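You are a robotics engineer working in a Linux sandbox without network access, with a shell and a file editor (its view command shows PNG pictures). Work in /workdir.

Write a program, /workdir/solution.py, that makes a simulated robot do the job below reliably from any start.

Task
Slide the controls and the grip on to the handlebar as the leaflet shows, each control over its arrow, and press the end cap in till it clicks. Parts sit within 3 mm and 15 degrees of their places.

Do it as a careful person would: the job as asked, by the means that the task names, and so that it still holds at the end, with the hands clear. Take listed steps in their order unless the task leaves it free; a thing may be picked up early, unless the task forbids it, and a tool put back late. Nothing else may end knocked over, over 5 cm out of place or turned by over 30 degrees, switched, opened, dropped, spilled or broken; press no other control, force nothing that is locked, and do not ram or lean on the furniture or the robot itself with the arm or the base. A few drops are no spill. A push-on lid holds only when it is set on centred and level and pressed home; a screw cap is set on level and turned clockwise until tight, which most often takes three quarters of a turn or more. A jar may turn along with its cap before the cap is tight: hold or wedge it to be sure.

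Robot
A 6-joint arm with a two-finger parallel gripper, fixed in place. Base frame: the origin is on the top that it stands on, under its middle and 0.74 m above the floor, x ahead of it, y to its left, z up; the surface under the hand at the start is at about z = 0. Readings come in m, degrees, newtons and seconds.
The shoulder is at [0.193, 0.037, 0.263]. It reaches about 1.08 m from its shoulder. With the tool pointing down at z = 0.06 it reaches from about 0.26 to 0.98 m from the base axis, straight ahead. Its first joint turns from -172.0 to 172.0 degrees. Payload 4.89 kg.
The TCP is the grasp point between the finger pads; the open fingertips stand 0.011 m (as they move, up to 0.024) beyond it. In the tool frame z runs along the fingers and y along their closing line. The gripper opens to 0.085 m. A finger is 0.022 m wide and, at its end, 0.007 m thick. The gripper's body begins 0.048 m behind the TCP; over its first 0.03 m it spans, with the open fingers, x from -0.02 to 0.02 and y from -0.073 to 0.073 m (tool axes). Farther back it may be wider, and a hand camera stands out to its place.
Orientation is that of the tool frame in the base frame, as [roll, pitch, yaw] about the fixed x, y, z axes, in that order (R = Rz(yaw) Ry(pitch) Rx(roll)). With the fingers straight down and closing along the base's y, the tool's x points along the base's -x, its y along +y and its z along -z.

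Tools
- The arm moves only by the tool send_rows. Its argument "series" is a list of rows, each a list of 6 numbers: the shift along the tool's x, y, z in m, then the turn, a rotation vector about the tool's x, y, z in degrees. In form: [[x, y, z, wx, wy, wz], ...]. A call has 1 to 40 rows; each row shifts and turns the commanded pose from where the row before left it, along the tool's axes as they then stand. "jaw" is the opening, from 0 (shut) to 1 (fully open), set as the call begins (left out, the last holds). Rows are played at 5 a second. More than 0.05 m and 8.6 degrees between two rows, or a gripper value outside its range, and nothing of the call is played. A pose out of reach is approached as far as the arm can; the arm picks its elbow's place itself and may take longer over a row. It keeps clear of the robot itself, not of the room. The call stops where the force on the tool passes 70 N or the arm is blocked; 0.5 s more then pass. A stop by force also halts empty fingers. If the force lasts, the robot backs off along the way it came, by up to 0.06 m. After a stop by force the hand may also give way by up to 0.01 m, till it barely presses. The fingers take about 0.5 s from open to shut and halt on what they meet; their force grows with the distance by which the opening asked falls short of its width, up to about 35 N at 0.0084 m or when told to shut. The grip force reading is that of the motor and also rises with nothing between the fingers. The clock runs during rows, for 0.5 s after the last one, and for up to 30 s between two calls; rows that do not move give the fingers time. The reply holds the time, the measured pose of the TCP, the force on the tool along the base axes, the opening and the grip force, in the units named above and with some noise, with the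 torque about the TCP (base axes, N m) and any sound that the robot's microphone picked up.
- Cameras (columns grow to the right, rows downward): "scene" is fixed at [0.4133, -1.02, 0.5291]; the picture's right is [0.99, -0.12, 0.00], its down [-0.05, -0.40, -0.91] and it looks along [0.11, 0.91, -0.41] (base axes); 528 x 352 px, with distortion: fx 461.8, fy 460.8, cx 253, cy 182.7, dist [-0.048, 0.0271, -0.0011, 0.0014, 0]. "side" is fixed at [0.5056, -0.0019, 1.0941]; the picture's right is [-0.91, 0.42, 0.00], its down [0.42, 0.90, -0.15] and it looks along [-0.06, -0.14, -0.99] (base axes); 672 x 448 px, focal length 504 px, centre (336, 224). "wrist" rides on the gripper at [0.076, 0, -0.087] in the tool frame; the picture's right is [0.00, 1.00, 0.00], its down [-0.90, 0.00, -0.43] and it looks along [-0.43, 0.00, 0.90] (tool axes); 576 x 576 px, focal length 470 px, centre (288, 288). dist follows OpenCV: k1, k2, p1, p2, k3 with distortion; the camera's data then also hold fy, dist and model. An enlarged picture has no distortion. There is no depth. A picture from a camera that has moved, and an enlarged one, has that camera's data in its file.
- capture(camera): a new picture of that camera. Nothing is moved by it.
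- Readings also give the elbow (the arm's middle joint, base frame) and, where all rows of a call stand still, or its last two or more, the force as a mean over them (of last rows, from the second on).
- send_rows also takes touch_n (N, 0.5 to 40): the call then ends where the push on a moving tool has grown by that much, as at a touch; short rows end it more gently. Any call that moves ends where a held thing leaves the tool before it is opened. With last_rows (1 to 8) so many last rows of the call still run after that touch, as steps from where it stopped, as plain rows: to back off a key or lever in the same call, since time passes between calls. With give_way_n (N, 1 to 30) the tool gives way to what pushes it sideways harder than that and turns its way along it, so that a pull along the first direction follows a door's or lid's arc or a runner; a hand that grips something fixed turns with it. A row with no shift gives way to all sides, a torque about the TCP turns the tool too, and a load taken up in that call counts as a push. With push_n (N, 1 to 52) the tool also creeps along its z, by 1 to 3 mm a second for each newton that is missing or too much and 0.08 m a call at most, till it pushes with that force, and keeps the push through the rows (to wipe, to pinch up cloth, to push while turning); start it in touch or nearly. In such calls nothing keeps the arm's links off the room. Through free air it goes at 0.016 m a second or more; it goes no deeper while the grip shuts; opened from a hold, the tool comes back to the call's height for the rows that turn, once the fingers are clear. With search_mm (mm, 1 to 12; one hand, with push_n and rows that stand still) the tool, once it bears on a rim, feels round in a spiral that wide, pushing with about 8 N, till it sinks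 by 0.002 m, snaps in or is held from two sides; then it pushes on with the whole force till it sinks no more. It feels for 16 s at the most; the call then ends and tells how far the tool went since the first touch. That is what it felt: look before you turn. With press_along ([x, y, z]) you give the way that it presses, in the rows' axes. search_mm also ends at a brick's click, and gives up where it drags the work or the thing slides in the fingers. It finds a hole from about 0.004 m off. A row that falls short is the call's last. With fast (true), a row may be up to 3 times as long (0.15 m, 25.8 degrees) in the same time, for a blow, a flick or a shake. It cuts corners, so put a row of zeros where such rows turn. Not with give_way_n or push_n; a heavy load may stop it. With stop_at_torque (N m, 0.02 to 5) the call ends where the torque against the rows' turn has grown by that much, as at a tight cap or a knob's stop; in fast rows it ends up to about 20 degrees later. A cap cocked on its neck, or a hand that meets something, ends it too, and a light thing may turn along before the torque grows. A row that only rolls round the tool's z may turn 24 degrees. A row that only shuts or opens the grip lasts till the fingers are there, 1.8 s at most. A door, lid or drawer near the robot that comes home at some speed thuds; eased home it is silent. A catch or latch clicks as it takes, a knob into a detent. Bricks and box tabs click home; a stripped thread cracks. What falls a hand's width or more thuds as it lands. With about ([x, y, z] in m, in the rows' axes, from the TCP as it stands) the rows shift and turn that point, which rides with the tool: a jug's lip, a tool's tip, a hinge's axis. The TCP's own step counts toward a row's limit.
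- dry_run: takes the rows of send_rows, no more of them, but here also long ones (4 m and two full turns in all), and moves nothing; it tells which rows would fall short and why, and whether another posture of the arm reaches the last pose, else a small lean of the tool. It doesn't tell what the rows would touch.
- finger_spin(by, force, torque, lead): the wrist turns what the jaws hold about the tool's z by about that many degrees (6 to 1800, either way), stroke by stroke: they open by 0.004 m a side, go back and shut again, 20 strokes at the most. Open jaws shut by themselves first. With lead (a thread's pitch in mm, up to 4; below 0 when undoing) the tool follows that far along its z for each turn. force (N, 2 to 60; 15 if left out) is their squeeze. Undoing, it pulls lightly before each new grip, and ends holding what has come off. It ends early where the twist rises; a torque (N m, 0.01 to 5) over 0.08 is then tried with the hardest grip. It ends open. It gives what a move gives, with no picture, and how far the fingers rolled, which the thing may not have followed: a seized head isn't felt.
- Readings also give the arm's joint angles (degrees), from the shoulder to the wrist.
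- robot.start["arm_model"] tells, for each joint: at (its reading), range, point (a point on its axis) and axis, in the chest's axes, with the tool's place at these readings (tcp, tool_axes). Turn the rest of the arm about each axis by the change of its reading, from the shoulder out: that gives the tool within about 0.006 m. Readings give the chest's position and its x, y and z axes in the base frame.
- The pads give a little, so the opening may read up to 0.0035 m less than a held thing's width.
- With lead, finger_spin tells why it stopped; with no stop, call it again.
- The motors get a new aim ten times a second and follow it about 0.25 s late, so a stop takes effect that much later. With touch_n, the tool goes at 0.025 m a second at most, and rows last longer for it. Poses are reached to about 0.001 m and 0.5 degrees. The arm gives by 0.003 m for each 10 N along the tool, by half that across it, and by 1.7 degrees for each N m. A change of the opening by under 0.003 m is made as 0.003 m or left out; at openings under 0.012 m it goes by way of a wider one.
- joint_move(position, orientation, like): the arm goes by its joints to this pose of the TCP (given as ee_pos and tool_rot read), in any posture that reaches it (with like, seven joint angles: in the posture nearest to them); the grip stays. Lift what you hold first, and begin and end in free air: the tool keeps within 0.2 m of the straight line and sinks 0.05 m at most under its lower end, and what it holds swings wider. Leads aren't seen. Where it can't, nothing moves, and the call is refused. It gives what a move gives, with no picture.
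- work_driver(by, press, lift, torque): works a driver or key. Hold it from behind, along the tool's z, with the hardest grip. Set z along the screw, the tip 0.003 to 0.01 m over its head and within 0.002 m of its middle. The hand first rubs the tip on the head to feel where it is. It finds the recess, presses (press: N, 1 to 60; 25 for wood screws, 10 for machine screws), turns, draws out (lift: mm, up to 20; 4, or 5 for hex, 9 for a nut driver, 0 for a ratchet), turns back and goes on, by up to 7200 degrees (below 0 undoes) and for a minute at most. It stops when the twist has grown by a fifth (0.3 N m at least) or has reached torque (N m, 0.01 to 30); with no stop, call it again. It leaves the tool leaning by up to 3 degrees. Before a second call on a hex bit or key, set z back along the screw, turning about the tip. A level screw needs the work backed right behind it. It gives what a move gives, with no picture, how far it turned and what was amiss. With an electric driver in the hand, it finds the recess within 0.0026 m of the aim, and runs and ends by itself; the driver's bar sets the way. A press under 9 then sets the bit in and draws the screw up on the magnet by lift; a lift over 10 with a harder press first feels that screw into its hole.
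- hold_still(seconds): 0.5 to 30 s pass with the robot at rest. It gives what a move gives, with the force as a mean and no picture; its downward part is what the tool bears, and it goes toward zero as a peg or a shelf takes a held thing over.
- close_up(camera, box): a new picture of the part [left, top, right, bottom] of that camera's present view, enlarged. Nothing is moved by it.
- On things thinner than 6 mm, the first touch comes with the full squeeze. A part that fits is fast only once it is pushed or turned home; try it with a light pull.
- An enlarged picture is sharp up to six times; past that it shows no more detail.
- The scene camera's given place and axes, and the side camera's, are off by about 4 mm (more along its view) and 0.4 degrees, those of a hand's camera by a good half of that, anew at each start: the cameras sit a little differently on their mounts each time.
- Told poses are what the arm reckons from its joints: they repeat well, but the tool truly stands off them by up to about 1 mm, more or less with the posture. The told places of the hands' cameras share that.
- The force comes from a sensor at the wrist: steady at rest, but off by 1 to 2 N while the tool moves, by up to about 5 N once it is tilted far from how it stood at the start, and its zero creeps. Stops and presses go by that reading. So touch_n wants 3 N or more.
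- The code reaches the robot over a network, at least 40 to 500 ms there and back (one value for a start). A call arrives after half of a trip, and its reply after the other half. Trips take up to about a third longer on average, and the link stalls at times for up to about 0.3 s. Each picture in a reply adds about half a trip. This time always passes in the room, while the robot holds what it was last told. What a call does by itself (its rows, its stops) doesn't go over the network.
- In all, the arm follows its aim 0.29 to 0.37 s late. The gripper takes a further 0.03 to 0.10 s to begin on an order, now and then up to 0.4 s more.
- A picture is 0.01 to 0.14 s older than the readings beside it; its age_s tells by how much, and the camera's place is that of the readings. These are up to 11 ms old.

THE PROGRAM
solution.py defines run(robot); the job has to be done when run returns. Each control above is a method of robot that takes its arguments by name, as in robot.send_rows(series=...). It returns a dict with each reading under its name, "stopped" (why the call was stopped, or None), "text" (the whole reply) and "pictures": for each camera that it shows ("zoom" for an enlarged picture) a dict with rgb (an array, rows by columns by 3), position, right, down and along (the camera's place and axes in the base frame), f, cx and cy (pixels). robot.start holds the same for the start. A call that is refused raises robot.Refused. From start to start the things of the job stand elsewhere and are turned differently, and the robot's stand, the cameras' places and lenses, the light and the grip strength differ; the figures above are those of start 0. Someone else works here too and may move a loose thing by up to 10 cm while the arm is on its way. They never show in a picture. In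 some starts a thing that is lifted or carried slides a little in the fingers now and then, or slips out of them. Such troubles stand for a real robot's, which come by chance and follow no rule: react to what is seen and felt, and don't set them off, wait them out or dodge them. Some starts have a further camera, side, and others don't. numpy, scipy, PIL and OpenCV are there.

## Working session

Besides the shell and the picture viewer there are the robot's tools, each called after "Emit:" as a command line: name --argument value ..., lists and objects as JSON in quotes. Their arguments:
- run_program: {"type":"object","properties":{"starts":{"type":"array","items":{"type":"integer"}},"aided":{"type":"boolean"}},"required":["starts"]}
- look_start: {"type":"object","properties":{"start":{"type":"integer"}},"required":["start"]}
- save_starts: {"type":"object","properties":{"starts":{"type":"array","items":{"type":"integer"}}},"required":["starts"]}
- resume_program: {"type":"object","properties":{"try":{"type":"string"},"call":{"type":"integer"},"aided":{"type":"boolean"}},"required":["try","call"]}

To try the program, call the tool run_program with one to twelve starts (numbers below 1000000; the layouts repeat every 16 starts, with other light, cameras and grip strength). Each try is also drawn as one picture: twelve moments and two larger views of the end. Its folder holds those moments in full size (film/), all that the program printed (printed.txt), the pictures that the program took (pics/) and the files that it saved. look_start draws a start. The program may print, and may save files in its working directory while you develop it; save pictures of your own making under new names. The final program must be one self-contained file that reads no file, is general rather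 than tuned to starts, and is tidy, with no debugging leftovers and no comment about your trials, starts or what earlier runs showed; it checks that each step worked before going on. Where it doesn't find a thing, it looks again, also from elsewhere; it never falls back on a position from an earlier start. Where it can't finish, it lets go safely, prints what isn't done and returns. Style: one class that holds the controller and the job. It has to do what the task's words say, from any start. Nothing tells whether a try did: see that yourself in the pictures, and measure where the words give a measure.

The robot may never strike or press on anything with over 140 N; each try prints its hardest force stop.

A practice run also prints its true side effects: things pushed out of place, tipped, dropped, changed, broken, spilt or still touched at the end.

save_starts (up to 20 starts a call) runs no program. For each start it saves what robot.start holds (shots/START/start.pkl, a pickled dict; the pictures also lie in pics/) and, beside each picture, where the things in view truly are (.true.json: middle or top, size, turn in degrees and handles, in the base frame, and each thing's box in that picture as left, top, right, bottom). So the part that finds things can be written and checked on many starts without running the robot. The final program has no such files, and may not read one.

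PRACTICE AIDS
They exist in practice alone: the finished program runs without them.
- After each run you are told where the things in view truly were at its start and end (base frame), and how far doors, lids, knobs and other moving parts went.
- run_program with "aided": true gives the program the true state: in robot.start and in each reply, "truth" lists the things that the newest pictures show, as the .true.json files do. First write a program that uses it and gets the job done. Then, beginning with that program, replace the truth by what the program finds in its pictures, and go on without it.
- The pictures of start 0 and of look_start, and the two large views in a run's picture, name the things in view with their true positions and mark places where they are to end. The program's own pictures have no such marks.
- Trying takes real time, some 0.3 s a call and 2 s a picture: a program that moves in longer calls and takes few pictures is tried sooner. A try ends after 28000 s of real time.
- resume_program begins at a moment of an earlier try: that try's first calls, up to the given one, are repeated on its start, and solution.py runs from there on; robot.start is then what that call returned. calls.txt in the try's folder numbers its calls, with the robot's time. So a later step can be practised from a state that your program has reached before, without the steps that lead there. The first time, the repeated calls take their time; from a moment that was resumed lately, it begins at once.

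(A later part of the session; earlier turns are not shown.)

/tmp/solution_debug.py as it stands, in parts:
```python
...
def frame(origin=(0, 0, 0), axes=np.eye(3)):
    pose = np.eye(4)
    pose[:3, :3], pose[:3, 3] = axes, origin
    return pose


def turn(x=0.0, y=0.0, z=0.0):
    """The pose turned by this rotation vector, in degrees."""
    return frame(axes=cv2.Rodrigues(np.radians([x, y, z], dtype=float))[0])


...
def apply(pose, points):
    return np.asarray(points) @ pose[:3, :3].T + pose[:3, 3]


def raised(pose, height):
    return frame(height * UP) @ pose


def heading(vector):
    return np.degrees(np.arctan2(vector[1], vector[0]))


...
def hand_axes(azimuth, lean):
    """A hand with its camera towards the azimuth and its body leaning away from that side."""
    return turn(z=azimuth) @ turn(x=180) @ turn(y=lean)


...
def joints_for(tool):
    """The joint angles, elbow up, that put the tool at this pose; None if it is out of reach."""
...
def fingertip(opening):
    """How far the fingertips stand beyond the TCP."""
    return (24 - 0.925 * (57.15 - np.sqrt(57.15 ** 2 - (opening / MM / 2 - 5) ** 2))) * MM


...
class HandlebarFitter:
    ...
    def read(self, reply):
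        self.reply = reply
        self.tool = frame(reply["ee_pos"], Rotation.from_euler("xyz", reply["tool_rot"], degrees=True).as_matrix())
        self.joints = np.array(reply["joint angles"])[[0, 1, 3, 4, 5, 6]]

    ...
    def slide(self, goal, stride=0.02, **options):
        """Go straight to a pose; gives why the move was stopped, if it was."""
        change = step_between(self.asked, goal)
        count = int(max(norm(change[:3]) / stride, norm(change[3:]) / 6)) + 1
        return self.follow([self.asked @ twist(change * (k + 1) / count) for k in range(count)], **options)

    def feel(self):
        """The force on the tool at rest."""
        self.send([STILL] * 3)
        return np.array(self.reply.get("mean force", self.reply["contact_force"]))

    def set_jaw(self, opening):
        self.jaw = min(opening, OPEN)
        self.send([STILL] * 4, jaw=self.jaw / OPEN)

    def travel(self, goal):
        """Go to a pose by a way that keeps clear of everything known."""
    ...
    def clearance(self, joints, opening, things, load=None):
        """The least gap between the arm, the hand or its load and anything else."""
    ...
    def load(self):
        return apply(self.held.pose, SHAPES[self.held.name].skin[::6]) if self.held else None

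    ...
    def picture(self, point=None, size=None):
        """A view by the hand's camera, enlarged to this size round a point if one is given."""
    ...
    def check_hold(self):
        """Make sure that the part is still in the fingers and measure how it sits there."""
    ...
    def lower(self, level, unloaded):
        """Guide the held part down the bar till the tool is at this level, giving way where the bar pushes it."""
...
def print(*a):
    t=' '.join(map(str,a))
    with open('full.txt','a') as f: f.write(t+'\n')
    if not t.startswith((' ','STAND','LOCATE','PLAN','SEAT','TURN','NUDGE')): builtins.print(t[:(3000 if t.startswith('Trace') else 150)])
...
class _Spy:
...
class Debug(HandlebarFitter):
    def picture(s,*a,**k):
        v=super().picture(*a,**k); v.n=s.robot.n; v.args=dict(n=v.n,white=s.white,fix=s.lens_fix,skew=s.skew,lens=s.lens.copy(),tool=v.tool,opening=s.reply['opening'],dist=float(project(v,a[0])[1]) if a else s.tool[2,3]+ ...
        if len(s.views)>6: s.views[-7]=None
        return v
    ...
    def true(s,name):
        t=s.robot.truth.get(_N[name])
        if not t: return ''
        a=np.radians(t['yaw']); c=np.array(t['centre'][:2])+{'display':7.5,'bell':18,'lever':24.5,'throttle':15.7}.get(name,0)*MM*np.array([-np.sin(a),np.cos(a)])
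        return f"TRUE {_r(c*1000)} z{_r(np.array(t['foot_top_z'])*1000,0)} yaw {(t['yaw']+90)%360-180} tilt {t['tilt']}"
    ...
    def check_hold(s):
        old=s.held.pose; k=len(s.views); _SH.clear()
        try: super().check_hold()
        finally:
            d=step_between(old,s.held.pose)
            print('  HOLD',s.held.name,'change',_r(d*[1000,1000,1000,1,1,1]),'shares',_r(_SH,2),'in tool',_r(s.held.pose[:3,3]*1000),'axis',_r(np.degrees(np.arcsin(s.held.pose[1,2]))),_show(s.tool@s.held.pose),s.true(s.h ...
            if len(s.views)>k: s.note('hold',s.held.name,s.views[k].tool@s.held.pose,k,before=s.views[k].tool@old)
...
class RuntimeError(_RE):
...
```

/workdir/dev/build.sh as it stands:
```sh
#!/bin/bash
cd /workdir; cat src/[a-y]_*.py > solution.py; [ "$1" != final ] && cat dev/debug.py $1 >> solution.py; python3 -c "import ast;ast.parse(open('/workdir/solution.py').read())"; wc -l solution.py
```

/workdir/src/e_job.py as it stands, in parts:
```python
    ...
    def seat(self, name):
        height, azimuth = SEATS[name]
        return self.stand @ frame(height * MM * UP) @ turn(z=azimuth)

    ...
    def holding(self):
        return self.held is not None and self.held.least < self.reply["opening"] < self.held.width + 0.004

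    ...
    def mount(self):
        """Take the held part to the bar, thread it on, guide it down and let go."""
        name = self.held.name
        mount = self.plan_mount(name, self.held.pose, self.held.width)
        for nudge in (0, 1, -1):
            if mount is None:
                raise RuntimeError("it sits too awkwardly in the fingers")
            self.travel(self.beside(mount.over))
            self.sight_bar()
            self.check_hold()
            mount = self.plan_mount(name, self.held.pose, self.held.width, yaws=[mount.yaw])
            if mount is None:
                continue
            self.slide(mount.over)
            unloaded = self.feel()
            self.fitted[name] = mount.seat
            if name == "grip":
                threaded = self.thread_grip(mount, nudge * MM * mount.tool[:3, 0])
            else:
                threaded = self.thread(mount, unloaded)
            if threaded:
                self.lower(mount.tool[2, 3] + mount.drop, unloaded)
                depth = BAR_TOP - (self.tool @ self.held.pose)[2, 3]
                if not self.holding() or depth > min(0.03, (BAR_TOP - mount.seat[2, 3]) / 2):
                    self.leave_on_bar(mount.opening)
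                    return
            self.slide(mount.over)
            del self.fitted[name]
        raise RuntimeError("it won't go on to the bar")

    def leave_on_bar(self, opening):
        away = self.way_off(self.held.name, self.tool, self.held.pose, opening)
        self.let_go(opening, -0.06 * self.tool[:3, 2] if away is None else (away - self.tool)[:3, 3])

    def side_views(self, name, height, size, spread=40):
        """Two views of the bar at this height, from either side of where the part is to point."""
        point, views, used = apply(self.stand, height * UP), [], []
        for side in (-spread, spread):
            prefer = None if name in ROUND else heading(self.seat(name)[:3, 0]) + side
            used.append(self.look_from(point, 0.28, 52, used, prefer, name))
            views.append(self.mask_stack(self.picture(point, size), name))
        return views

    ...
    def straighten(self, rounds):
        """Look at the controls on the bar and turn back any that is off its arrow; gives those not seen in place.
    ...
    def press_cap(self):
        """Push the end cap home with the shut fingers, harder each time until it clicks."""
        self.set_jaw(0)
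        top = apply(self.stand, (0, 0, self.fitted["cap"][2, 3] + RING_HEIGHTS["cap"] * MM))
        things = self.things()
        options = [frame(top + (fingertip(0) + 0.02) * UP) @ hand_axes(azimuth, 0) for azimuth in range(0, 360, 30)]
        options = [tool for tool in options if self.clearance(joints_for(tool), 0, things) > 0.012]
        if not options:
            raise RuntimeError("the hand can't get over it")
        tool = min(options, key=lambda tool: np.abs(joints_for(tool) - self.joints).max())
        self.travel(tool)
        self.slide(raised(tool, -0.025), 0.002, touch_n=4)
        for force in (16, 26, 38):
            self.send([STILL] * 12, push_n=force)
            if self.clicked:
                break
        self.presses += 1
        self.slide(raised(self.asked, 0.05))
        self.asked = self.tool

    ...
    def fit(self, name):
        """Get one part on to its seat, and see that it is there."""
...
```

Emit:
resume_program --try "042_start53" --call 277 --aided true

```text
start 53: the program crashed; ended at 605 s after 1 calls; force stops 0; side effects: cockpit grip is still touched; picture: runs/043_start53/film.png
truly, at the start (base frame, m): clip-on display middle [0.379, 0.007, 0.026], turned -20.0 degrees; bike bell middle [0.57, -0.301, 0.017], turned 40.0 degrees; cut-out brake lever middle [0.33, 0.103, 0.073], turned 153.0 degrees; blue paddle throttle middle [0.657, -0.268, 0.02], turned -30.0 degrees; grip collar middle [0.419, 0.066, 0.014], turned -118.0 degrees; rubber grip middle [0.799, -0.303, 0.016], turned 44.0 degrees; bar end cap middle [0.677, -0.173, 0.021], turned 36.0 degrees; handlebar stand middle [0.527, -0.053, 0.118], turned -45.0 degrees
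truly, at the end (base frame, m): clip-on display middle [0.522, -0.058, 0.066], turned -45.0 degrees; bike bell middle [0.514, -0.041, 0.082], turned -135.0 degrees; cut-out brake lever middle [0.544, -0.033, 0.147], turned 134.0 degrees; blue paddle throttle middle [0.538, -0.063, 0.114], turned 50.0 degrees; grip collar middle [0.527, -0.053, 0.131], turned 78.0 degrees; rubber grip middle [0.532, -0.054, 0.263], turned -67.0 degrees; bar end cap middle [0.677, -0.173, 0.021], turned 36.0 degrees; handlebar stand middle [0.527, -0.053, 0.118], turned -45.0 degrees; handlebar kit board middle [0.52, -0.06, 0.005], turned -45.0 degrees; handlebar leaflet middle [0.524, 0.289, 0.133], turned -44.0 degrees
Traceback (most recent call last):
  File "solution.py", line 6, in run
    show(robot.capture(camera='scene'),'start')
    ~~~~^^^^^^^^^^^^^^^^^^^^^^^^^^^^^^^^^^^^^^^
  File "solution.py", line 5, in show
    print(tag,o['ee_pos'],o['contact_force'],o['opening'],o.get('heard'),t and (t[0]['centre'],t[0]['foot_top_z'],t[0]['tilt'],t[0]['yaw']))
              ~^^^^^^^^^^
KeyError: 'ee_pos'
```

```bash
cd /workdir; ls runs | tail -3; ls -la /tmp/solution_debug.py dev/final_v1.py; cat > solution.py <<'E'
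import numpy as np
def run(robot):
    def show(o,tag):
        t=[t for t in o.get('truth') or [] if t['name']=='rubber grip']
        print(tag,o.get('ee_pos'),o.get('contact_force'),o.get('opening'),o.get('heard'),t and (t[0]['centre'],t[0]['foot_top_z'],t[0]['tilt'],t[0]['yaw']))
    show(robot.capture(camera='scene'),'start')
    robot.capture(camera='wrist')
    for w in (0.035,0.039):
        show(robot.send_rows(series=[[0]*6]*6,jaw=w/0.085),f'jaw {w}')
        show(robot.capture(camera='scene'),'  seen')
        robot.capture(camera='wrist')
E
```

```text
042_start46
042_start53
043_start53
-rw-r--r-- 1 agent agent 111857 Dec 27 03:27 /tmp/solution_debug.py
-rw-r--r-- 1 agent agent  98486 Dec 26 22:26 dev/final_v1.py
```

Emit:
resume_program --try "042_start53" --call 277 --aided true

```text
start 53: the program ran to its end; ended at 609 s after 8 calls; force stops 0; side effects: none; picture: runs/044_start53/film.png
truly, at the start (base frame, m): clip-on display middle [0.379, 0.007, 0.026], turned -20.0 degrees; bike bell middle [0.57, -0.301, 0.017], turned 40.0 degrees; cut-out brake lever middle [0.33, 0.103, 0.073], turned 153.0 degrees; blue paddle throttle middle [0.657, -0.268, 0.02], turned -30.0 degrees; grip collar middle [0.419, 0.066, 0.014], turned -118.0 degrees; rubber grip middle [0.799, -0.303, 0.016], turned 44.0 degrees; bar end cap middle [0.677, -0.173, 0.021], turned 36.0 degrees; handlebar stand middle [0.527, -0.053, 0.118], turned -45.0 degrees
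truly, at the end (base frame, m): clip-on display middle [0.522, -0.058, 0.066], turned -45.0 degrees; bike bell middle [0.514, -0.041, 0.082], turned -135.0 degrees; cut-out brake lever middle [0.544, -0.033, 0.147], turned 134.0 degrees; blue paddle throttle middle [0.538, -0.063, 0.114], turned 50.0 degrees; grip collar middle [0.527, -0.053, 0.131], turned 78.0 degrees; rubber grip middle [0.531, -0.054, 0.261], turned -68.0 degrees; bar end cap middle [0.677, -0.173, 0.021], turned 36.0 degrees; handlebar stand middle [0.527, -0.053, 0.118], turned -45.0 degrees; handlebar kit board middle [0.52, -0.06, 0.005], turned -45.0 degrees; handlebar leaflet middle [0.524, 0.289, 0.133], turned -44.0 degrees
start None None None None ([0.532, -0.054, 0.263], [0.215, 0.31], 173, -67.0)
jaw 0.035 [0.5286, -0.053, 0.297] [0.4, 0.3, -0.4] 0.0351 None ([0.531, -0.054, 0.261], [0.214, 0.309], 173, -68.0)
  seen None None None None ([0.531, -0.054, 0.261], [0.214, 0.309], 173, -68.0)
jaw 0.039 [0.5286, -0.053, 0.297] [0.7, 0.2, -0.6] 0.0392 None ([0.531, -0.054, 0.261], [0.214, 0.309], 173, -68.0)
  seen None None None None ([0.531, -0.054, 0.261], [0.214, 0.309], 173, -68.0)
```

```bash
cd /workdir; ls runs/044_start53/pics; grep -n "def fit_rims" -A42 src/b_vision.py; grep -n "def fit_held" -A22 src/b_vision.py; grep -n "def fit_on_bar" -A16 src/b_vision.py; grep -n "RIMS" src/a_geom.py src/b_vision.py
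```

```text
323_scene.json
323_scene.png
324_wrist.json
324_wrist.png
326_scene.json
326_scene.png
327_wrist.json
327_wrist.png
329_scene.json
329_scene.png
330_wrist.json
330_wrist.png
180:def fit_rims(rims, pose, view):
181-    """Slide and tip a part in the fingers till the rims of its top lie on edges of any kind: (pose, merit)."""
182-    pivot = frame(apply(pose, rims[0][1] * MM * UP), view.tool[:3, :3])
183-    image = cv2.GaussianBlur(np.log(view.raw.astype(np.float32) + 12), (0, 0), 1.2)
184-    right, down = cv2.Sobel(image, -1, 1, 0) / 8, cv2.Sobel(image, -1, 0, 1) / 8
185-    slopes = np.dstack([np.sum(a * b, axis=2) for a, b in ((right, right), (right, down), (down, down))])
186-
187-    def placed(x, y, z, tip):
188-        return pivot @ frame(np.array([x, y, z]) * MM) @ turn(y=tip) @ inv(pivot) @ pose
189-
190-    def merit(rim, shifts, tip):
191-        points = apply(placed(0, 0, 0, tip), circle(*rim, count=96) * MM)
192-        along = np.diff(project(view, points[::2])[0], axis=0)
193-        u, v = (along / norm(along, axis=1, keepdims=True)).T
194-        pixels = project(view, points[1::2] + MM * shifts[:, None] @ pivot[:3, :3].T)[0]
195-        edge = np.sqrt(np.maximum(np.sum(sample(slopes, pixels) * np.c_[v * v, -2 * u * v, u * u], axis=2), 0))
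196-        edge = np.where(sample(view.hidden, pixels, 1), 0.02, edge)
197-        return np.mean(edge / (edge + 0.04), axis=1) - 0.002 * norm(shifts, axis=1) - 0.002 * abs(tip)
198-
199-    def both(shifts, tip, second):
200-        return (1 - second) * merit(rims[0], shifts, tip) + second * merit(rims[1], shifts, tip)
201-
202-    grid = np.array(list(itertools.product(np.linspace(-8, 8, 41), np.linspace(-1.6, 1.6, 9), np.linspace(-9, 9, 13))))
203-    starts = [np.r_[grid[np.argmax(both(grid, tip, 0.4))], tip] for tip in range(-16, 17, 4)]
204-    fits = [minimize(lambda x: -both(x[None, :3], x[3], 0.2)[0], start, method="Nelder-Mead", options={
205-        "initial_simplex": start + np.eye(5, 4) * (0.3, 0.2, 0.6, 1.5), "xatol": 0.03}) for start in starts]
206-    best = min(fits, key=lambda fit: fit.fun)
207-    return placed(*best.x), -best.fun
208-
209-
210-def ribs_show(pose, views):
211-    """Whether the throttle's paddle is ribbed on the face that is its top at this pose; None if out of sight."""
212-    x, y = np.meshgrid(np.linspace(35.5, 45.5, 41), np.linspace(-5, 5, 21), indexing="ij")
213-    face, ripples = apply(pose, np.dstack([x, y, np.full_like(x, 20.5)]) * MM), []
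214-    for view in views:
215-        pixels = project(view, face)[0]
216-        facing = angle(pose[:3, 2], view.pose[:3, 3] - face[20, 10]) < 62
217-        if facing and np.mean(sample(view.labels, pixels) == BLUE) > 0.8:
218-            shade = np.log(sample(view.raw.astype(np.float32), pixels).mean(axis=(1, 2)) + 5)
219-            ripples.append(np.std(shade[4:-4] - (shade[:-8] + shade[8:]) / 2))
220-    return bool(max(ripples) > 0.028) if ripples else None
221-
222-
150:def fit_held(name, pose, view, opening):
151-    """Fit the outline of a part that may have slid or tipped in the fingers: (pose, share)."""
152-    shape = squashed(FACES[name], opening / 0.032 if name == "grip" else 1)
153-    play = {"grip": (6, 1.5, 6, 4, 10, 4), "collar": (2, 1.5, 2, 0.6, 1, 1), "cap": (2, 1.5, 2, 0.6, 1, 1)}
154-    z = (inv(view.tool) @ pose)[:3, 2] * (1, 0, 1)
155-    z = z / norm(z) if norm(z) > 0.5 else UP
156-    axes = view.tool[:3, :3] @ np.c_[np.cross((0, 1, 0), z), (0, 1, 0), z]
157-    pivot, fits = frame(apply(view.tool, (0, 0, 0.013)), axes), []
158-    for slid, tipped in itertools.product((0, -0.007, 0.007), (0, -14, 14)):
159-        start = pivot @ frame(slid * UP) @ turn(y=tipped) @ inv(pivot) @ pose
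160-        fit, share, _ = refine(shape, start, [view], play.get(name, (6, 1.5, 6, 0.6, 10, 8)),
161-                               (4, 2.5, 1.5, 1, 0.6, 0.4), axes)
162-        fits.append((fit, share - 0.12 * (name in ROUND and tipped != 0)))
163-        if fits[-1][1] > 0.8:
164-            break
165-    return max(fits, key=lambda fit: fit[1])
166-
167-
168-def fit_on_bar(name, start, views):
169-    """Fit a part that is on the bar, or perched on its end, to the views that have it in sight: (pose, share)."""
170-    shape = FACES[name]
171-    views = [view for view in views if showing(shape, start, view)[0] > 0.3]
172-    if not views:
168:def fit_on_bar(name, start, views):
169-    """Fit a part that is on the bar, or perched on its end, to the views that have it in sight: (pose, share)."""
170-    shape = FACES[name]
171-    views = [view for view in views if showing(shape, start, view)[0] > 0.3]
172-    if not views:
173-        return start, 0.0
174-    play = (6, 6, 3, 6, 6, 8) if start[2, 3] >= BAR_TOP else (0.7, 0.7, 5, 2, 2, 8)
175-    pose = refine(shape, start, views, play, (4, 2.5, 1.5, 1, 0.7))[0]
176-    shares = [refine(shape, pose, [view], (0.3, 0.3, 0.3, 0.1, 0.1, 0.1), (1.5, 1, 0.7))[1] for view in views]
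177-    return pose, np.mean(shares)
178-
179-
180-def fit_rims(rims, pose, view):
181-    """Slide and tip a part in the fingers till the rims of its top lie on edges of any kind: (pose, merit)."""
182-    pivot = frame(apply(pose, rims[0][1] * MM * UP), view.tool[:3, :3])
183-    image = cv2.GaussianBlur(np.log(view.raw.astype(np.float32) + 12), (0, 0), 1.2)
184-    right, down = cv2.Sobel(image, -1, 1, 0) / 8, cv2.Sobel(image, -1, 0, 1) / 8
src/a_geom.py:180:RIMS = {"collar": [(11.5, 10), (17.35, 9.8)], "cap": [(14, 24), (16, 22)]}
```

View /workdir/runs/044_start53/pics/324_wrist.png

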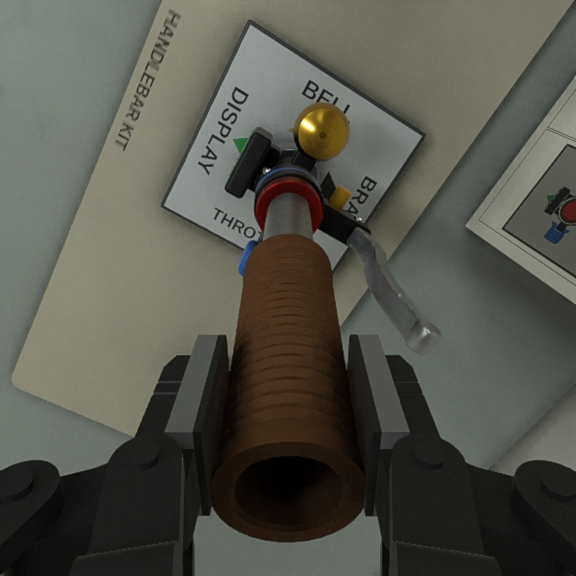

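```bash
cd /workdir; cat dev/r4.py | head -50; sed -n 80,140p dev/debug.py | cut -c1-260
```

```text
# practice only: resume at the end of a logged run, turn controls away and let the job mend it
def run(robot):
    best=None
    import glob
    for f in glob.glob('/workdir/runs/036_*/log.pkl'):
        e=[e for e in pickle.load(open(f,'rb')) if e['kind']=='fit'][-1]; g=norm(e['state']['tool'][:3,3]-robot.start['ee_pos'])
        if best is None or g<best[0]: best=(g,e)
    d=Debug.__new__(Debug); d.__dict__.update(best[1]['state']); d.__dict__.update(attempts=collections.Counter(),settled=set(ORDER),stack_in_doubt=False)
    d.robot=_Spy(robot); d.views=[]; _D.append(d); d.troubles=(RuntimeError,robot.Refused); d.read(robot.start); d.asked=d.tool
    rng=np.random.default_rng()
    def truth(): return [round((d.robot.truth[_N[n]]['yaw']-90-heading(d.seat(n)[:3,0])+180)%360-180) for n in CONTROLS]
    try:
        for n in rng.permutation(['bell','bell','display','lever','throttle','throttle']):
            a=rng.choice([-1,1])*rng.uniform(18,75); h,az=SEATS[n]; SEATS[n]=(h,az+a); old=dict(d.fitted)
            try: d.reseat(n,True) 
            except RuntimeError as e: print('setup',e)
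            SEATS[n]=(h,az); d.recover(); d.fitted=old; d.look_from(apply(d.stand,(0,0,.1)),.4,30); d.picture()
            print('KNOCKED',n,round(a),'true',truth()); left=d.straighten(18); print('LEFT',left,'true',truth(),'t',d.reply['time'])
    except Exception: print(traceback.format_exc())
    finally: pickle.dump(_LOG,open('log.pkl','wb'))
        ok=super().thread(m,u); print('  THREAD',ok,_show(inv(s.stand)@s.tool@s.held.pose) if s.held else ''); return ok
    def thread_grip(s,m,o):
        print(f'  MOUNT cost {m.cost:.1f} drop {m.drop*1000:.0f} q',_r(joints_for(m.tool),0)); ok=super().thread_grip(m,o); print('  THREAD',ok,_show(inv(s.stand)@s.tool@s.held.pose)); return ok
    def inspect(s,name):
        k=len(s.views); _FB.clear(); t=time.time(); seen=super().inspect(name); pose=s.fitted.get(name,s.loose.get(name))
        print('SEAT',name,'shares',_r(_FB,2),_show(inv(s.seat(name))@pose) if pose is not None else None,s.true(name),f'({time.time()-t:.0f}s)'); s.note('seat',name,pose if pose is not None else s.seat(name),k); return seen
    def plan_turn(s,name,pose):
        t=time.time(); p=super().plan_turn(name,pose); p and print('TURN',name,f'w {p.width*1000:.0f} lean {angle(p.tool[:3,2],-UP):.0f}',_show(inv(s.seat(name))@p.end@p.hold),f'({time.time()-t:.0f}s)'); return p
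    def plan_nudge(s,name,pose):
        p=super().plan_nudge(name,pose); p and print('NUDGE',name,f'lean {angle(p.way[0][:3,2],-UP):.0f}','from',round(heading((inv(s.seat(name))@pose)[:3,0])),'to',round(heading((inv(s.seat(name))@p.way[-1]@inv(p.touch))[:3,0]))); return p
    def fit(s,name):
        _LOG.append(dict(kind='fit',name=name,pose=None,views=[],n=s.robot.n,state=_state(s))); print('  FIT',name,'call',s.robot.n,'t',s.reply['time']); pickle.dump(_LOG,open('log.pkl','wb')); super().fit(name)
def _state(s): return pickle.loads(pickle.dumps({k:v for k,v in s.__dict__.items() if k not in('robot','views','reply','troubles')}))
_RE=RuntimeError; _D=[]
class RuntimeError(_RE):
    def __init__(s,m):
        super().__init__(m)
        if _D: _LOG.append(dict(kind='error',name=m[:14].replace(' ','_'),pose=None,views=[],state=pickle.loads(pickle.dumps({k:v for k,v in _D[0].__dict__.items() if k not in('robot','views','reply','troubles')}))))
_SH=[]; _refine=refine
def refine(*a,**k):
    out=_refine(*a,**k); _SH.append(out[1]); return out
_FB=[]; _fob=fit_on_bar; _fr=fit_rims
def fit_on_bar(*a):
    out=_fob(*a); _FB.append(out[1]); return out
def fit_rims(*a):
    out=_fr(*a); _SH.append(out[1]); return out
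def run(robot):
    d=Debug(_Spy(robot)); d.troubles=(RuntimeError,robot.Refused); _D.append(d); t=time.time(); c=time.process_time()
    try: d.run()
    except Exception: print(traceback.format_exc())
    finally:
        pickle.dump(_LOG,open('log.pkl','wb')); print('END real',round(time.time()-t),'cpu',round(time.process_time()-c),'calls',d.robot.n,'pictures',len(d.views),'sim',d.reply['time'])
_rot=ribs_on_top
def ribs_on_top(pose,views):
    out=_rot(pose,views); print('  RIBS',ribs_show(pose,views),'FLIPPED' if out is not pose else 'kept',_show(out)); return out
```

```bash
cd /workdir; cat > dev/r5.py <<'E'
def run(robot):
    log=pickle.load(open('/workdir/runs/042_start53/log.pkl','rb'))
    e=[e for e in log if e['kind']=='error' and e['name'].startswith('its_outline')][0]
    d=Debug.__new__(Debug); d.__dict__.update(e['state'])
    d.robot=_Spy(robot); d.views=[]; _D.append(d); d.troubles=(RuntimeError,robot.Refused); d.read(robot.start); d.asked=d.tool
    try:
        u=d.feel(); hold=d.held.pose.copy()
        for k in range(2):
            d.held.pose=hold if k else inv(d.tool)@raised(d.tool@hold,BAR_TOP-0.009-(d.tool@hold)[2,3])
            try: d.check_hold()
            except RuntimeError as x: print(x)
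        top=apply(d.tool@d.held.pose,0.09*UP); print('top',top,'stand',d.stand[:3,3])
        d.slide(frame((d.stand[:3,3]-top)*(1,1,0))@d.asked,0.002)
        d.check_hold()
        d.lower(0.2236,u)
        d.picture(); print('true',d.true('grip'))
    except Exception: print(traceback.format_exc())
E
bash dev/build.sh dev/r5.py
```

```text
2072 solution.py
```

Emit:
resume_program --try "042_start53" --call 277 --aided true

```text
start 53: the program ran to its end; ended at 614 s after 11 calls; force stops 0; side effects: cockpit grip is still touched; picture: runs/045_start53/film.png
truly, at the start (base frame, m): clip-on display middle [0.379, 0.007, 0.026], turned -20.0 degrees; bike bell middle [0.57, -0.301, 0.017], turned 40.0 degrees; cut-out brake lever middle [0.33, 0.103, 0.073], turned 153.0 degrees; blue paddle throttle middle [0.657, -0.268, 0.02], turned -30.0 degrees; grip collar middle [0.419, 0.066, 0.014], turned -118.0 degrees; rubber grip middle [0.799, -0.303, 0.016], turned 44.0 degrees; bar end cap middle [0.677, -0.173, 0.021], turned 36.0 degrees; handlebar stand middle [0.527, -0.053, 0.118], turned -45.0 degrees
truly, at the end (base frame, m): clip-on display middle [0.522, -0.058, 0.066], turned -45.0 degrees; bike bell middle [0.514, -0.041, 0.082], turned -135.0 degrees; cut-out brake lever middle [0.544, -0.033, 0.147], turned 134.0 degrees; blue paddle throttle middle [0.538, -0.063, 0.114], turned 50.0 degrees; grip collar middle [0.527, -0.053, 0.131], turned 78.0 degrees; rubber grip middle [0.529, -0.053, 0.256], turned -68.0 degrees; bar end cap middle [0.677, -0.173, 0.021], turned 36.0 degrees; handlebar stand middle [0.527, -0.053, 0.118], turned -45.0 degrees; handlebar kit board middle [0.52, -0.06, 0.005],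 turned -45.0 degrees; handlebar leaflet middle [0.524, 0.289, 0.133], turned -44.0 degrees
top [ 0.52713278 -0.05416934  0.30385641] stand [ 0.5258931 -0.0534393  0.       ]
true TRUE [529.0, -53.0] z[210.0, 302.0] yaw -158.0 tilt 176
```

```bash
cd /workdir; cut -c1-330 $(ls -d runs/* | tail -1)/full.txt
```

```text
    #1 t606 n3  p[528.6, -52.9, 296.1] F[-0.3, 0.6, -0.1] w31.2   
  HOLD grip change [0.3, -0.3, 0.4, -0.2, 4.2, 0.0] shares [0.49, 0.47, 0.42, 0.43, 0.31, 0.29, 0.84] in tool [1.2, -0.8, 78.8] axis 0.2 [526.0, -53.0, 217.4] yaw -14.6 up [-4.3, -0.1] tilt 4.3 TRUE [532.0, -54.0] z[216.0, 310.0] yaw -157.0 tilt 173
  HOLD grip change [1.9, 0.1, 6.4, 0.7, -0.2, 0.0] shares [0.37, 0.34, 0.35, 0.36, 0.36, 0.35, 0.52, 0.4, 0.38] in tool [-0.4, -0.4, 82.2] axis -0.7 [527.6, -53.0, 213.9] yaw -14.6 up [0.1, 0.8] tilt 0.8 TRUE [532.0, -54.0] z[216.0, 310.0] yaw -157.0 tilt 173
top [ 0.52713278 -0.05416934  0.30385641] stand [ 0.5258931 -0.0534393  0.       ]
    #4 t607 n1  p[526.5, -52.2, 296.7] F[0.6, 0.0, -0.3] w30.8   
  HOLD grip change [0.6, -0.5, 3.3, -1.0, 2.0, -0.0] shares [0.49, 0.38, 0.34, 0.4, 0.34, 0.29, 0.81] in tool [-0.9, -1.0, 78.9] axis 0.3 [526.1, -53.0, 217.8] yaw -14.6 up [-1.8, -0.2] tilt 1.8 TRUE [530.0, -54.0] z[217.0, 310.0] yaw -157.0 tilt 175
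    #6 t609 n9 {'touch_n': 5.0} p[527.0, -52.4, 291.1] F[-0.5, 0.1, 0.3] w31.6 STOP row 4: touch  
    #7 t610 n9 {'touch_n': 5.0} p[527.1, -52.9, 289.1] F[-1.0, -0.1, 0.0] w31.2 STOP row 4: touch  
    #8 t612 n9 {'touch_n': 5.0} p[527.1, -52.7, 286.8] F[-1.2, 0.0, 0.1] w31.2 STOP row 4: touch  
    #9 t613 n9 {'touch_n': 5.0} p[526.7, -52.5, 283.5] F[-0.9, -0.5, 0.0] w31.2 STOP row 4: touch  
    #10 t614 n9 {'touch_n': 5.0} p[527.5, -52.6, 282.3] F[0.2, 0.2, -0.1] w32.1 STOP row 4: touch  
true TRUE [529.0, -53.0] z[210.0, 302.0] yaw -158.0 tilt 176
```

```bash
cd /workdir; cat > dev/r5.py <<'E'
def run(robot):
    log=pickle.load(open('/workdir/runs/042_start53/log.pkl','rb'))
    e=[e for e in log if e['kind']=='error' and e['name'].startswith('its_outline')][0]
    d=Debug.__new__(Debug); d.__dict__.update(e['state'])
    d.robot=_Spy(robot); d.views=[]; _D.append(d); d.troubles=(RuntimeError,robot.Refused); d.read(robot.start); d.asked=d.tool
    def see(tag): d.picture(); print(tag,d.true('grip'))
    try:
        d.set_jaw(0.06); see('open')
        axis=frame(d.stand[:3,3]); d.slide(axis@turn(z=90)@inv(axis)@d.asked); see('rolled')
        for w in (0.046,0.040,0.036,0.033,0.030):
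            d.set_jaw(w); d.feel(); see(w)
    except Exception: print(traceback.format_exc())
E
bash dev/build.sh dev/r5.py
```

```text
2067 solution.py
```

Emit:
resume_program --try "042_start53" --call 277 --aided true

```text
start 53: the program ran to its end; ended at 625 s after 19 calls; force stops 0; side effects: none; picture: runs/046_start53/film.png
truly, at the start (base frame, m): clip-on display middle [0.379, 0.007, 0.026], turned -20.0 degrees; bike bell middle [0.57, -0.301, 0.017], turned 40.0 degrees; cut-out brake lever middle [0.33, 0.103, 0.073], turned 153.0 degrees; blue paddle throttle middle [0.657, -0.268, 0.02], turned -30.0 degrees; grip collar middle [0.419, 0.066, 0.014], turned -118.0 degrees; rubber grip middle [0.799, -0.303, 0.016], turned 44.0 degrees; bar end cap middle [0.677, -0.173, 0.021], turned 36.0 degrees; handlebar stand middle [0.527, -0.053, 0.118], turned -45.0 degrees
truly, at the end (base frame, m): clip-on display middle [0.522, -0.058, 0.066], turned -45.0 degrees; bike bell middle [0.514, -0.041, 0.082], turned -135.0 degrees; cut-out brake lever middle [0.542, -0.035, 0.147], turned 135.0 degrees; blue paddle throttle middle [0.538, -0.063, 0.114], turned 49.0 degrees; grip collar middle [0.527, -0.053, 0.13], turned 78.0 degrees; rubber grip middle [0.527, -0.053, 0.18], turned -68.0 degrees; bar end cap middle [0.677, -0.173, 0.021], turned 36.0 degrees; handlebar stand middle [0.527, -0.053, 0.118], turned -45.0 degrees; handlebar kit board middle [0.52, -0.06, 0.005], turned -45.0 degrees; handlebar leaflet middle [0.524, 0.289, 0.133], turned -44.0 degrees
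open TRUE [531.0, -55.0] z[214.0, 309.0] yaw -158.0 tilt 173
rolled TRUE [531.0, -55.0] z[214.0, 309.0] yaw -158.0 tilt 173
0.046 TRUE [527.0, -53.0] z[135.0, 225.0] yaw -158.0 tilt 180
0.04 TRUE [527.0, -53.0] z[135.0, 225.0] yaw -158.0 tilt 180
0.036 TRUE [527.0, -53.0] z[135.0, 225.0] yaw -158.0 tilt 180
0.033 TRUE [527.0, -53.0] z[135.0, 225.0] yaw -158.0 tilt 180
0.03 TRUE [527.0, -53.0] z[135.0, 225.0] yaw -158.0 tilt 180
```

```bash
cd /workdir; cut -c1-330 $(ls -d runs/* | tail -1)/full.txt
```

```text
    #1 t606 n4 {'jaw': 0.71} p[528.5, -53.1, 297.3] F[-0.1, 0.2, -0.3] w60.1   
open TRUE [531.0, -55.0] z[214.0, 309.0] yaw -158.0 tilt 173
    #3 t610 n16  p[525.4, -50.9, 296.9] F[0.2, 0.4, 0.1] w60.1   
rolled TRUE [531.0, -55.0] z[214.0, 309.0] yaw -158.0 tilt 173
    #5 t612 n4 {'jaw': 0.54} p[525.4, -50.9, 296.8] F[0.2, 0.4, 0.0] w46.1   
    #6 t613 n3  p[525.4, -50.9, 296.8] F[0.0, 0.3, -0.1] w46.1   
0.046 TRUE [527.0, -53.0] z[135.0, 225.0] yaw -158.0 tilt 180
    #8 t615 n4 {'jaw': 0.47} p[525.4, -50.9, 296.8] F[0.1, 0.4, -0.2] w40.0   
    #9 t616 n3  p[525.4, -50.9, 296.8] F[0.2, 0.4, -0.2] w40.0   
0.04 TRUE [527.0, -53.0] z[135.0, 225.0] yaw -158.0 tilt 180
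    #11 t618 n4 {'jaw': 0.42} p[525.4, -50.9, 296.8] F[0.2, 0.5, -0.4] w36.0   
    #12 t619 n3  p[525.4, -50.9, 296.8] F[0.5, 0.1, -0.3] w36.0   
0.036 TRUE [527.0, -53.0] z[135.0, 225.0] yaw -158.0 tilt 180
    #14 t621 n4 {'jaw': 0.39} p[525.4, -50.9, 296.7] F[0.2, 0.1, -0.4] w33.2   
    #15 t622 n3  p[525.4, -50.9, 296.7] F[0.1, 0.4, -0.3] w33.2   
0.033 TRUE [527.0, -53.0] z[135.0, 225.0] yaw -158.0 tilt 180
    #17 t624 n4 {'jaw': 0.35} p[525.4, -51.0, 296.7] F[0.1, 0.1, 0.1] w30.0   
    #18 t625 n3  p[525.4, -51.0, 296.7] F[0.3, 0.5, 0.1] w30.0   
0.03 TRUE [527.0, -53.0] z[135.0, 225.0] yaw -158.0 tilt 180
```

```bash
cd /workdir; cp -r src /tmp/src_v2; cat dev/ed.py; grep -n "def hand_axes" -A6 src/*.py; python3 - <<'E'
p='/workdir/src/e_job.py'; s=open(p).read()
old='''                depth = BAR_TOP - (self.tool @ self.held.pose)[2, 3]
                if not self.holding() or depth > min(0.03, (BAR_TOP - mount.seat[2, 3]) / 2):
                    self.leave_on_bar(mount.opening)
                    return
'''
new='''                depth = BAR_TOP - (self.tool @ self.held.pose)[2, 3]
                if name == "grip" and depth < 0.05:
                    self.uncock_grip()
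                    return
                if not self.holding() or depth > min(0.03, (BAR_TOP - mount.seat[2, 3]) / 2):
                    self.leave_on_bar(mount.opening)
                    return
'''
assert s.count(old)==1; s=s.replace(old,new)
old='''    def side_views(self, name, height, size, spread=40):
'''
new='''    def over_bar(self, height, azimuths):
        """Bring the hand upright over the bar, turned to the nearest of these azimuths that is free; gives its pose."""
        things = self.things()
        options = [frame(apply(self.stand, height * UP)) @ hand_axes(azimuth, 0) for azimuth in azimuths]
        options = [tool for tool in options if self.clearance(joints_for(tool), self.jaw, things) > 0.012]
        if not options:
            raise RuntimeError("the hand can't get over it")
        tool = min(options, key=lambda tool: np.abs(joints_for(tool) - self.joints).max())
        self.travel(tool)
        return tool

    def uncock_grip(self):
        """Free the grip where it has tipped and jammed on the bar: close in on it across the way that it was held."""
        print("grip: it has jammed part of the way on")
        self.fitted["grip"], across = self.tool @ self.held.pose, heading(self.tool[:3, 1])
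        self.leave_on_bar(0.06)
        tool = self.over_bar(self.fitted["grip"][2, 3] + RING_HEIGHTS["grip"] * MM + 0.06, (across, across + 180))
        if not self.slide(raised(tool, -0.06), 0.004, touch_n=4):
            for opening in (0.046, 0.04, 0.034, 0.06):
                self.set_jaw(opening)
        self.slide(tool)

    def side_views(self, name, height, size, spread=40):
'''
assert s.count(old)==1; s=s.replace(old,new)
old=s[s.index('        top = apply(self.stand, (0, 0, self.fitted["cap"]'):s.index('        self.slide(raised(tool, -0.025), 0.002, touch_n=4)')]
new='''        top = self.fitted["cap"][2, 3] + RING_HEIGHTS["cap"] * MM
        tool = self.over_bar(top + fingertip(0) + 0.02, range(0, 360, 30))
'''
s=s.replace(old,new); open(p,'w').write(s)
E
cat > dev/r5.py <<'E'
def run(robot):
    log=pickle.load(open('/workdir/runs/042_start53/log.pkl','rb'))
    e=[e for e in log if e['kind']=='error' and e['name'].startswith('its_outline')][0]
    d=Debug.__new__(Debug); d.__dict__.update(e['state'])
    d.robot=_Spy(robot); d.views=[]; _D.append(d); d.troubles=(RuntimeError,robot.Refused); d.read(robot.start); d.asked=d.tool
    try:
        d.fitted['grip']=d.seat('grip'); d.uncock_grip(); d.fit('grip'); d.fit('cap'); print(d.straighten(18), d.clicked)
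    except Exception: print(traceback.format_exc())
E
bash dev/build.sh dev/r5.py
```

```text
import re
def sub(f,a,b):
    p='/workdir/src/'+f; s=open(p).read()
    assert s.count(a)==1,(f,s.count(a),a[:60]); open(p,'w').write(s.replace(a,b))
def between(f,a,b,new):
    p='/workdir/src/'+f; s=open(p).read()
    assert s.count(a)==1,(f,s.count(a),a); i=s.index(a); j=s.index(b,i+1) if b else len(s)
    open(p,'w').write(s[:i]+new+s[j:])
def method(f,name,new):
    """replace a def (function or method) by name"""
    p='/workdir/src/'+f; s=open(p).read()
    m=re.search(r'^( *)def '+name+r'\(',s,re.M); ind=m.group(1)
    e=re.search(r'\n+(?='+(ind+r'(def |# ----|@)|' if ind else '')+r'[^\s])',s[m.end():]); j=m.end()+e.start() if e else len(s.rstrip())
    open(p,'w').write(s[:m.start()]+new.strip('\n')+s[j:])
src/a_geom.py:70:def hand_axes(azimuth, lean):
src/a_geom.py-71-    """A hand with its camera towards the azimuth and its body leaning away from that side."""
src/a_geom.py-72-    return turn(z=azimuth) @ turn(x=180) @ turn(y=lean)
src/a_geom.py-73-
src/a_geom.py-74-
src/a_geom.py-75-# ----------------------------------------------------------------------------------- shapes
src/a_geom.py-76-
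2082 solution.py
```

Emit:
resume_program --try "042_start53" --call 277 --aided true

```text
start 53: the program ran to its end; ended at 753 s after 71 calls; force stops 0; side effects: none; picture: runs/047_start53/film.png
truly, at the start (base frame, m): clip-on display middle [0.379, 0.007, 0.026], turned -20.0 degrees; bike bell middle [0.57, -0.301, 0.017], turned 40.0 degrees; cut-out brake lever middle [0.33, 0.103, 0.073], turned 153.0 degrees; blue paddle throttle middle [0.657, -0.268, 0.02], turned -30.0 degrees; grip collar middle [0.419, 0.066, 0.014], turned -118.0 degrees; rubber grip middle [0.799, -0.303, 0.016], turned 44.0 degrees; bar end cap middle [0.677, -0.173, 0.021], turned 36.0 degrees; handlebar stand middle [0.527, -0.053, 0.118], turned -45.0 degrees
truly, at the end (base frame, m): clip-on display middle [0.522, -0.059, 0.066], turned -45.0 degrees; bike bell middle [0.514, -0.041, 0.082], turned -135.0 degrees; cut-out brake lever middle [0.543, -0.035, 0.147], turned 134.0 degrees; blue paddle throttle middle [0.538, -0.063, 0.114], turned 49.0 degrees; grip collar middle [0.527, -0.053, 0.13], turned 78.0 degrees; rubber grip middle [0.527, -0.053, 0.18], turned -68.0 degrees; bar end cap middle [0.527, -0.053, 0.224], turned 27.0 degrees; handlebar stand middle [0.527, -0.053, 0.118], turned -45.0 degrees; handlebar kit board middle [0.52, -0.06, 0.005], turned -45.0 degrees; handlebar leaflet middle [0.524, 0.289, 0.133], turned -44.0 degrees
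grip: it has jammed part of the way on
[] True
```

```bash
cd /workdir; cut -c1-200 $(ls -d runs/* | tail -1)/full.txt | head -24;  grep -v "^    #" $(ls -d runs/* | tail -1)/full.txt | cut -c1-200 | tail -9
```

```text
grip: it has jammed part of the way on
    #1 t606 n4 {'jaw': 0.71} p[528.5, -53.1, 297.3] F[0.2, 0.4, 0.1] w60.1   
    #2 t608 n6  p[529.0, -53.5, 357.5] F[0.6, 0.4, -0.5] w60.1   
    #3 t611 n12  p[525.7, -53.3, 358.2] F[0.0, 0.3, -0.5] w60.1   
    #4 t615 n16 {'touch_n': 4.0} p[525.5, -53.5, 297.4] F[0.2, 0.5, 0.3] w60.1   
    #5 t617 n4 {'jaw': 0.54} p[525.4, -53.5, 297.4] F[0.1, 0.6, -0.1] w46.1   
    #6 t618 n4 {'jaw': 0.47} p[525.4, -53.5, 297.4] F[0.0, 0.2, 0.6] w40.0   
    #7 t620 n4 {'jaw': 0.4} p[525.5, -53.5, 297.4] F[0.3, 0.6, 0.2] w34.0   
    #8 t622 n4 {'jaw': 0.71} p[525.5, -53.5, 297.3] F[-0.1, 0.6, -0.2] w60.1   
    #9 t623 n4  p[525.0, -53.1, 357.6] F[0.0, 0.0, -0.3] w60.1   
  FIT grip call 9 t 623.3
    #10 t626 n8  p[465.5, 51.6, 323.7] F[-0.8, -0.6, 0.2] w60.1   
    #11 t628 n4 {'jaw': 1.0} p[465.6, 51.6, 323.7] F[-0.8, -0.7, 0.1] w85.3   
    #13 t632 n15  p[643.1, -23.5, 323.5] F[0.8, 1.2, -1.6] w85.3   
SEAT grip shares [0.89] [-0.3, 0.5, -0.2] yaw 4.3 up [-0.3, -0.6] tilt 0.7 TRUE [527.0, -53.0] z[135.0, 225.0] yaw -158.0 tilt 180 (8s)
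  FIT cap call 14 t 631.5
    #15 t634 n8  p[679.9, -170.6, 221.1] F[0.1, 0.6, -0.1] w85.3   
  spot time 0.1 pic 16
    #18 t637 n6  p[728.2, -85.8, 170.1] F[-0.2, 0.2, -0.3] w85.3   
    #20 t640 n11  p[772.3, -201.4, 169.0] F[0.9, 1.2, -1.0] w85.3   
LOCATE cap merit 0.96 share 0.79 [676.3, -172.9, 8.8] yaw -5.8 up [-0.0, 0.0] tilt 0.0 TRUE [677.0, -173.0] z[9.0, 33.0] yaw -54.0 tilt 0 (0.8s)
PLAN cap cost -6.4 lean 0 az -18 w 32.0 open 48 q [-28.0, 40.0, 100.0, 140.0, 90.0, -22.0] direct (0.9s)
    #22 t644 n4 {'jaw': 0.56} p[772.3, -201.3, 168.9] F[0.7, 1.1, -0.9] w48.0   
    #23 t650 n28  p[676.4, -172.9, 106.3] F[0.3, 0.6, -0.1] w48.0   
  MOUNT cost 0.0 drop 0 lean 0 az -151 q [-23.0, 1.0, 119.0, 120.0, 90.0, -8.0]
  THREAD True [-0.2, -0.2, 218.3] yaw 29.8 up [-0.2, 0.0] tilt 0.2
SEAT cap shares [0.96] [-0.3, -0.3, 1.1] yaw -0.9 up [-1.1, -1.8] tilt 2.1 TRUE [527.0, -53.0] z[213.0, 237.0] yaw -63.0 tilt 0 (9s)
SEAT cap shares [1.0] [-0.4, 0.3, -0.1] yaw 1.6 up [-0.2, -0.4] tilt 0.5 TRUE [527.0, -53.0] z[212.0, 236.0] yaw -63.0 tilt 0 (13s)
SEAT display shares [0.68] [-0.7, -0.1, -0.5] yaw 0.2 up [-0.0, 0.1] tilt 0.1 TRUE [527.3, -53.7] z[49.0, 83.0] yaw -135.0 tilt 0 (15s)
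SEAT bell shares [0.83] [-0.5, 0.8, 0.1] yaw -1.7 up [-1.4, 1.2] tilt 1.8 TRUE [526.7, -53.7] z[69.0, 95.0] yaw 135.0 tilt 0 (17s)
SEAT lever shares [0.81] [0.7, 0.3, -1.7] yaw -0.5 up [2.3, -0.5] tilt 2.3 TRUE [525.4, -52.0] z[83.0, 212.0] yaw 44.0 tilt 0 (11s)
SEAT throttle shares [0.83] [-0.1, 0.4, -0.5] yaw 4.6 up [0.3, -0.1] tilt 0.3 TRUE [526.2, -52.7] z[103.0, 125.0] yaw -41.0 tilt 0 (17s)
[] True
```

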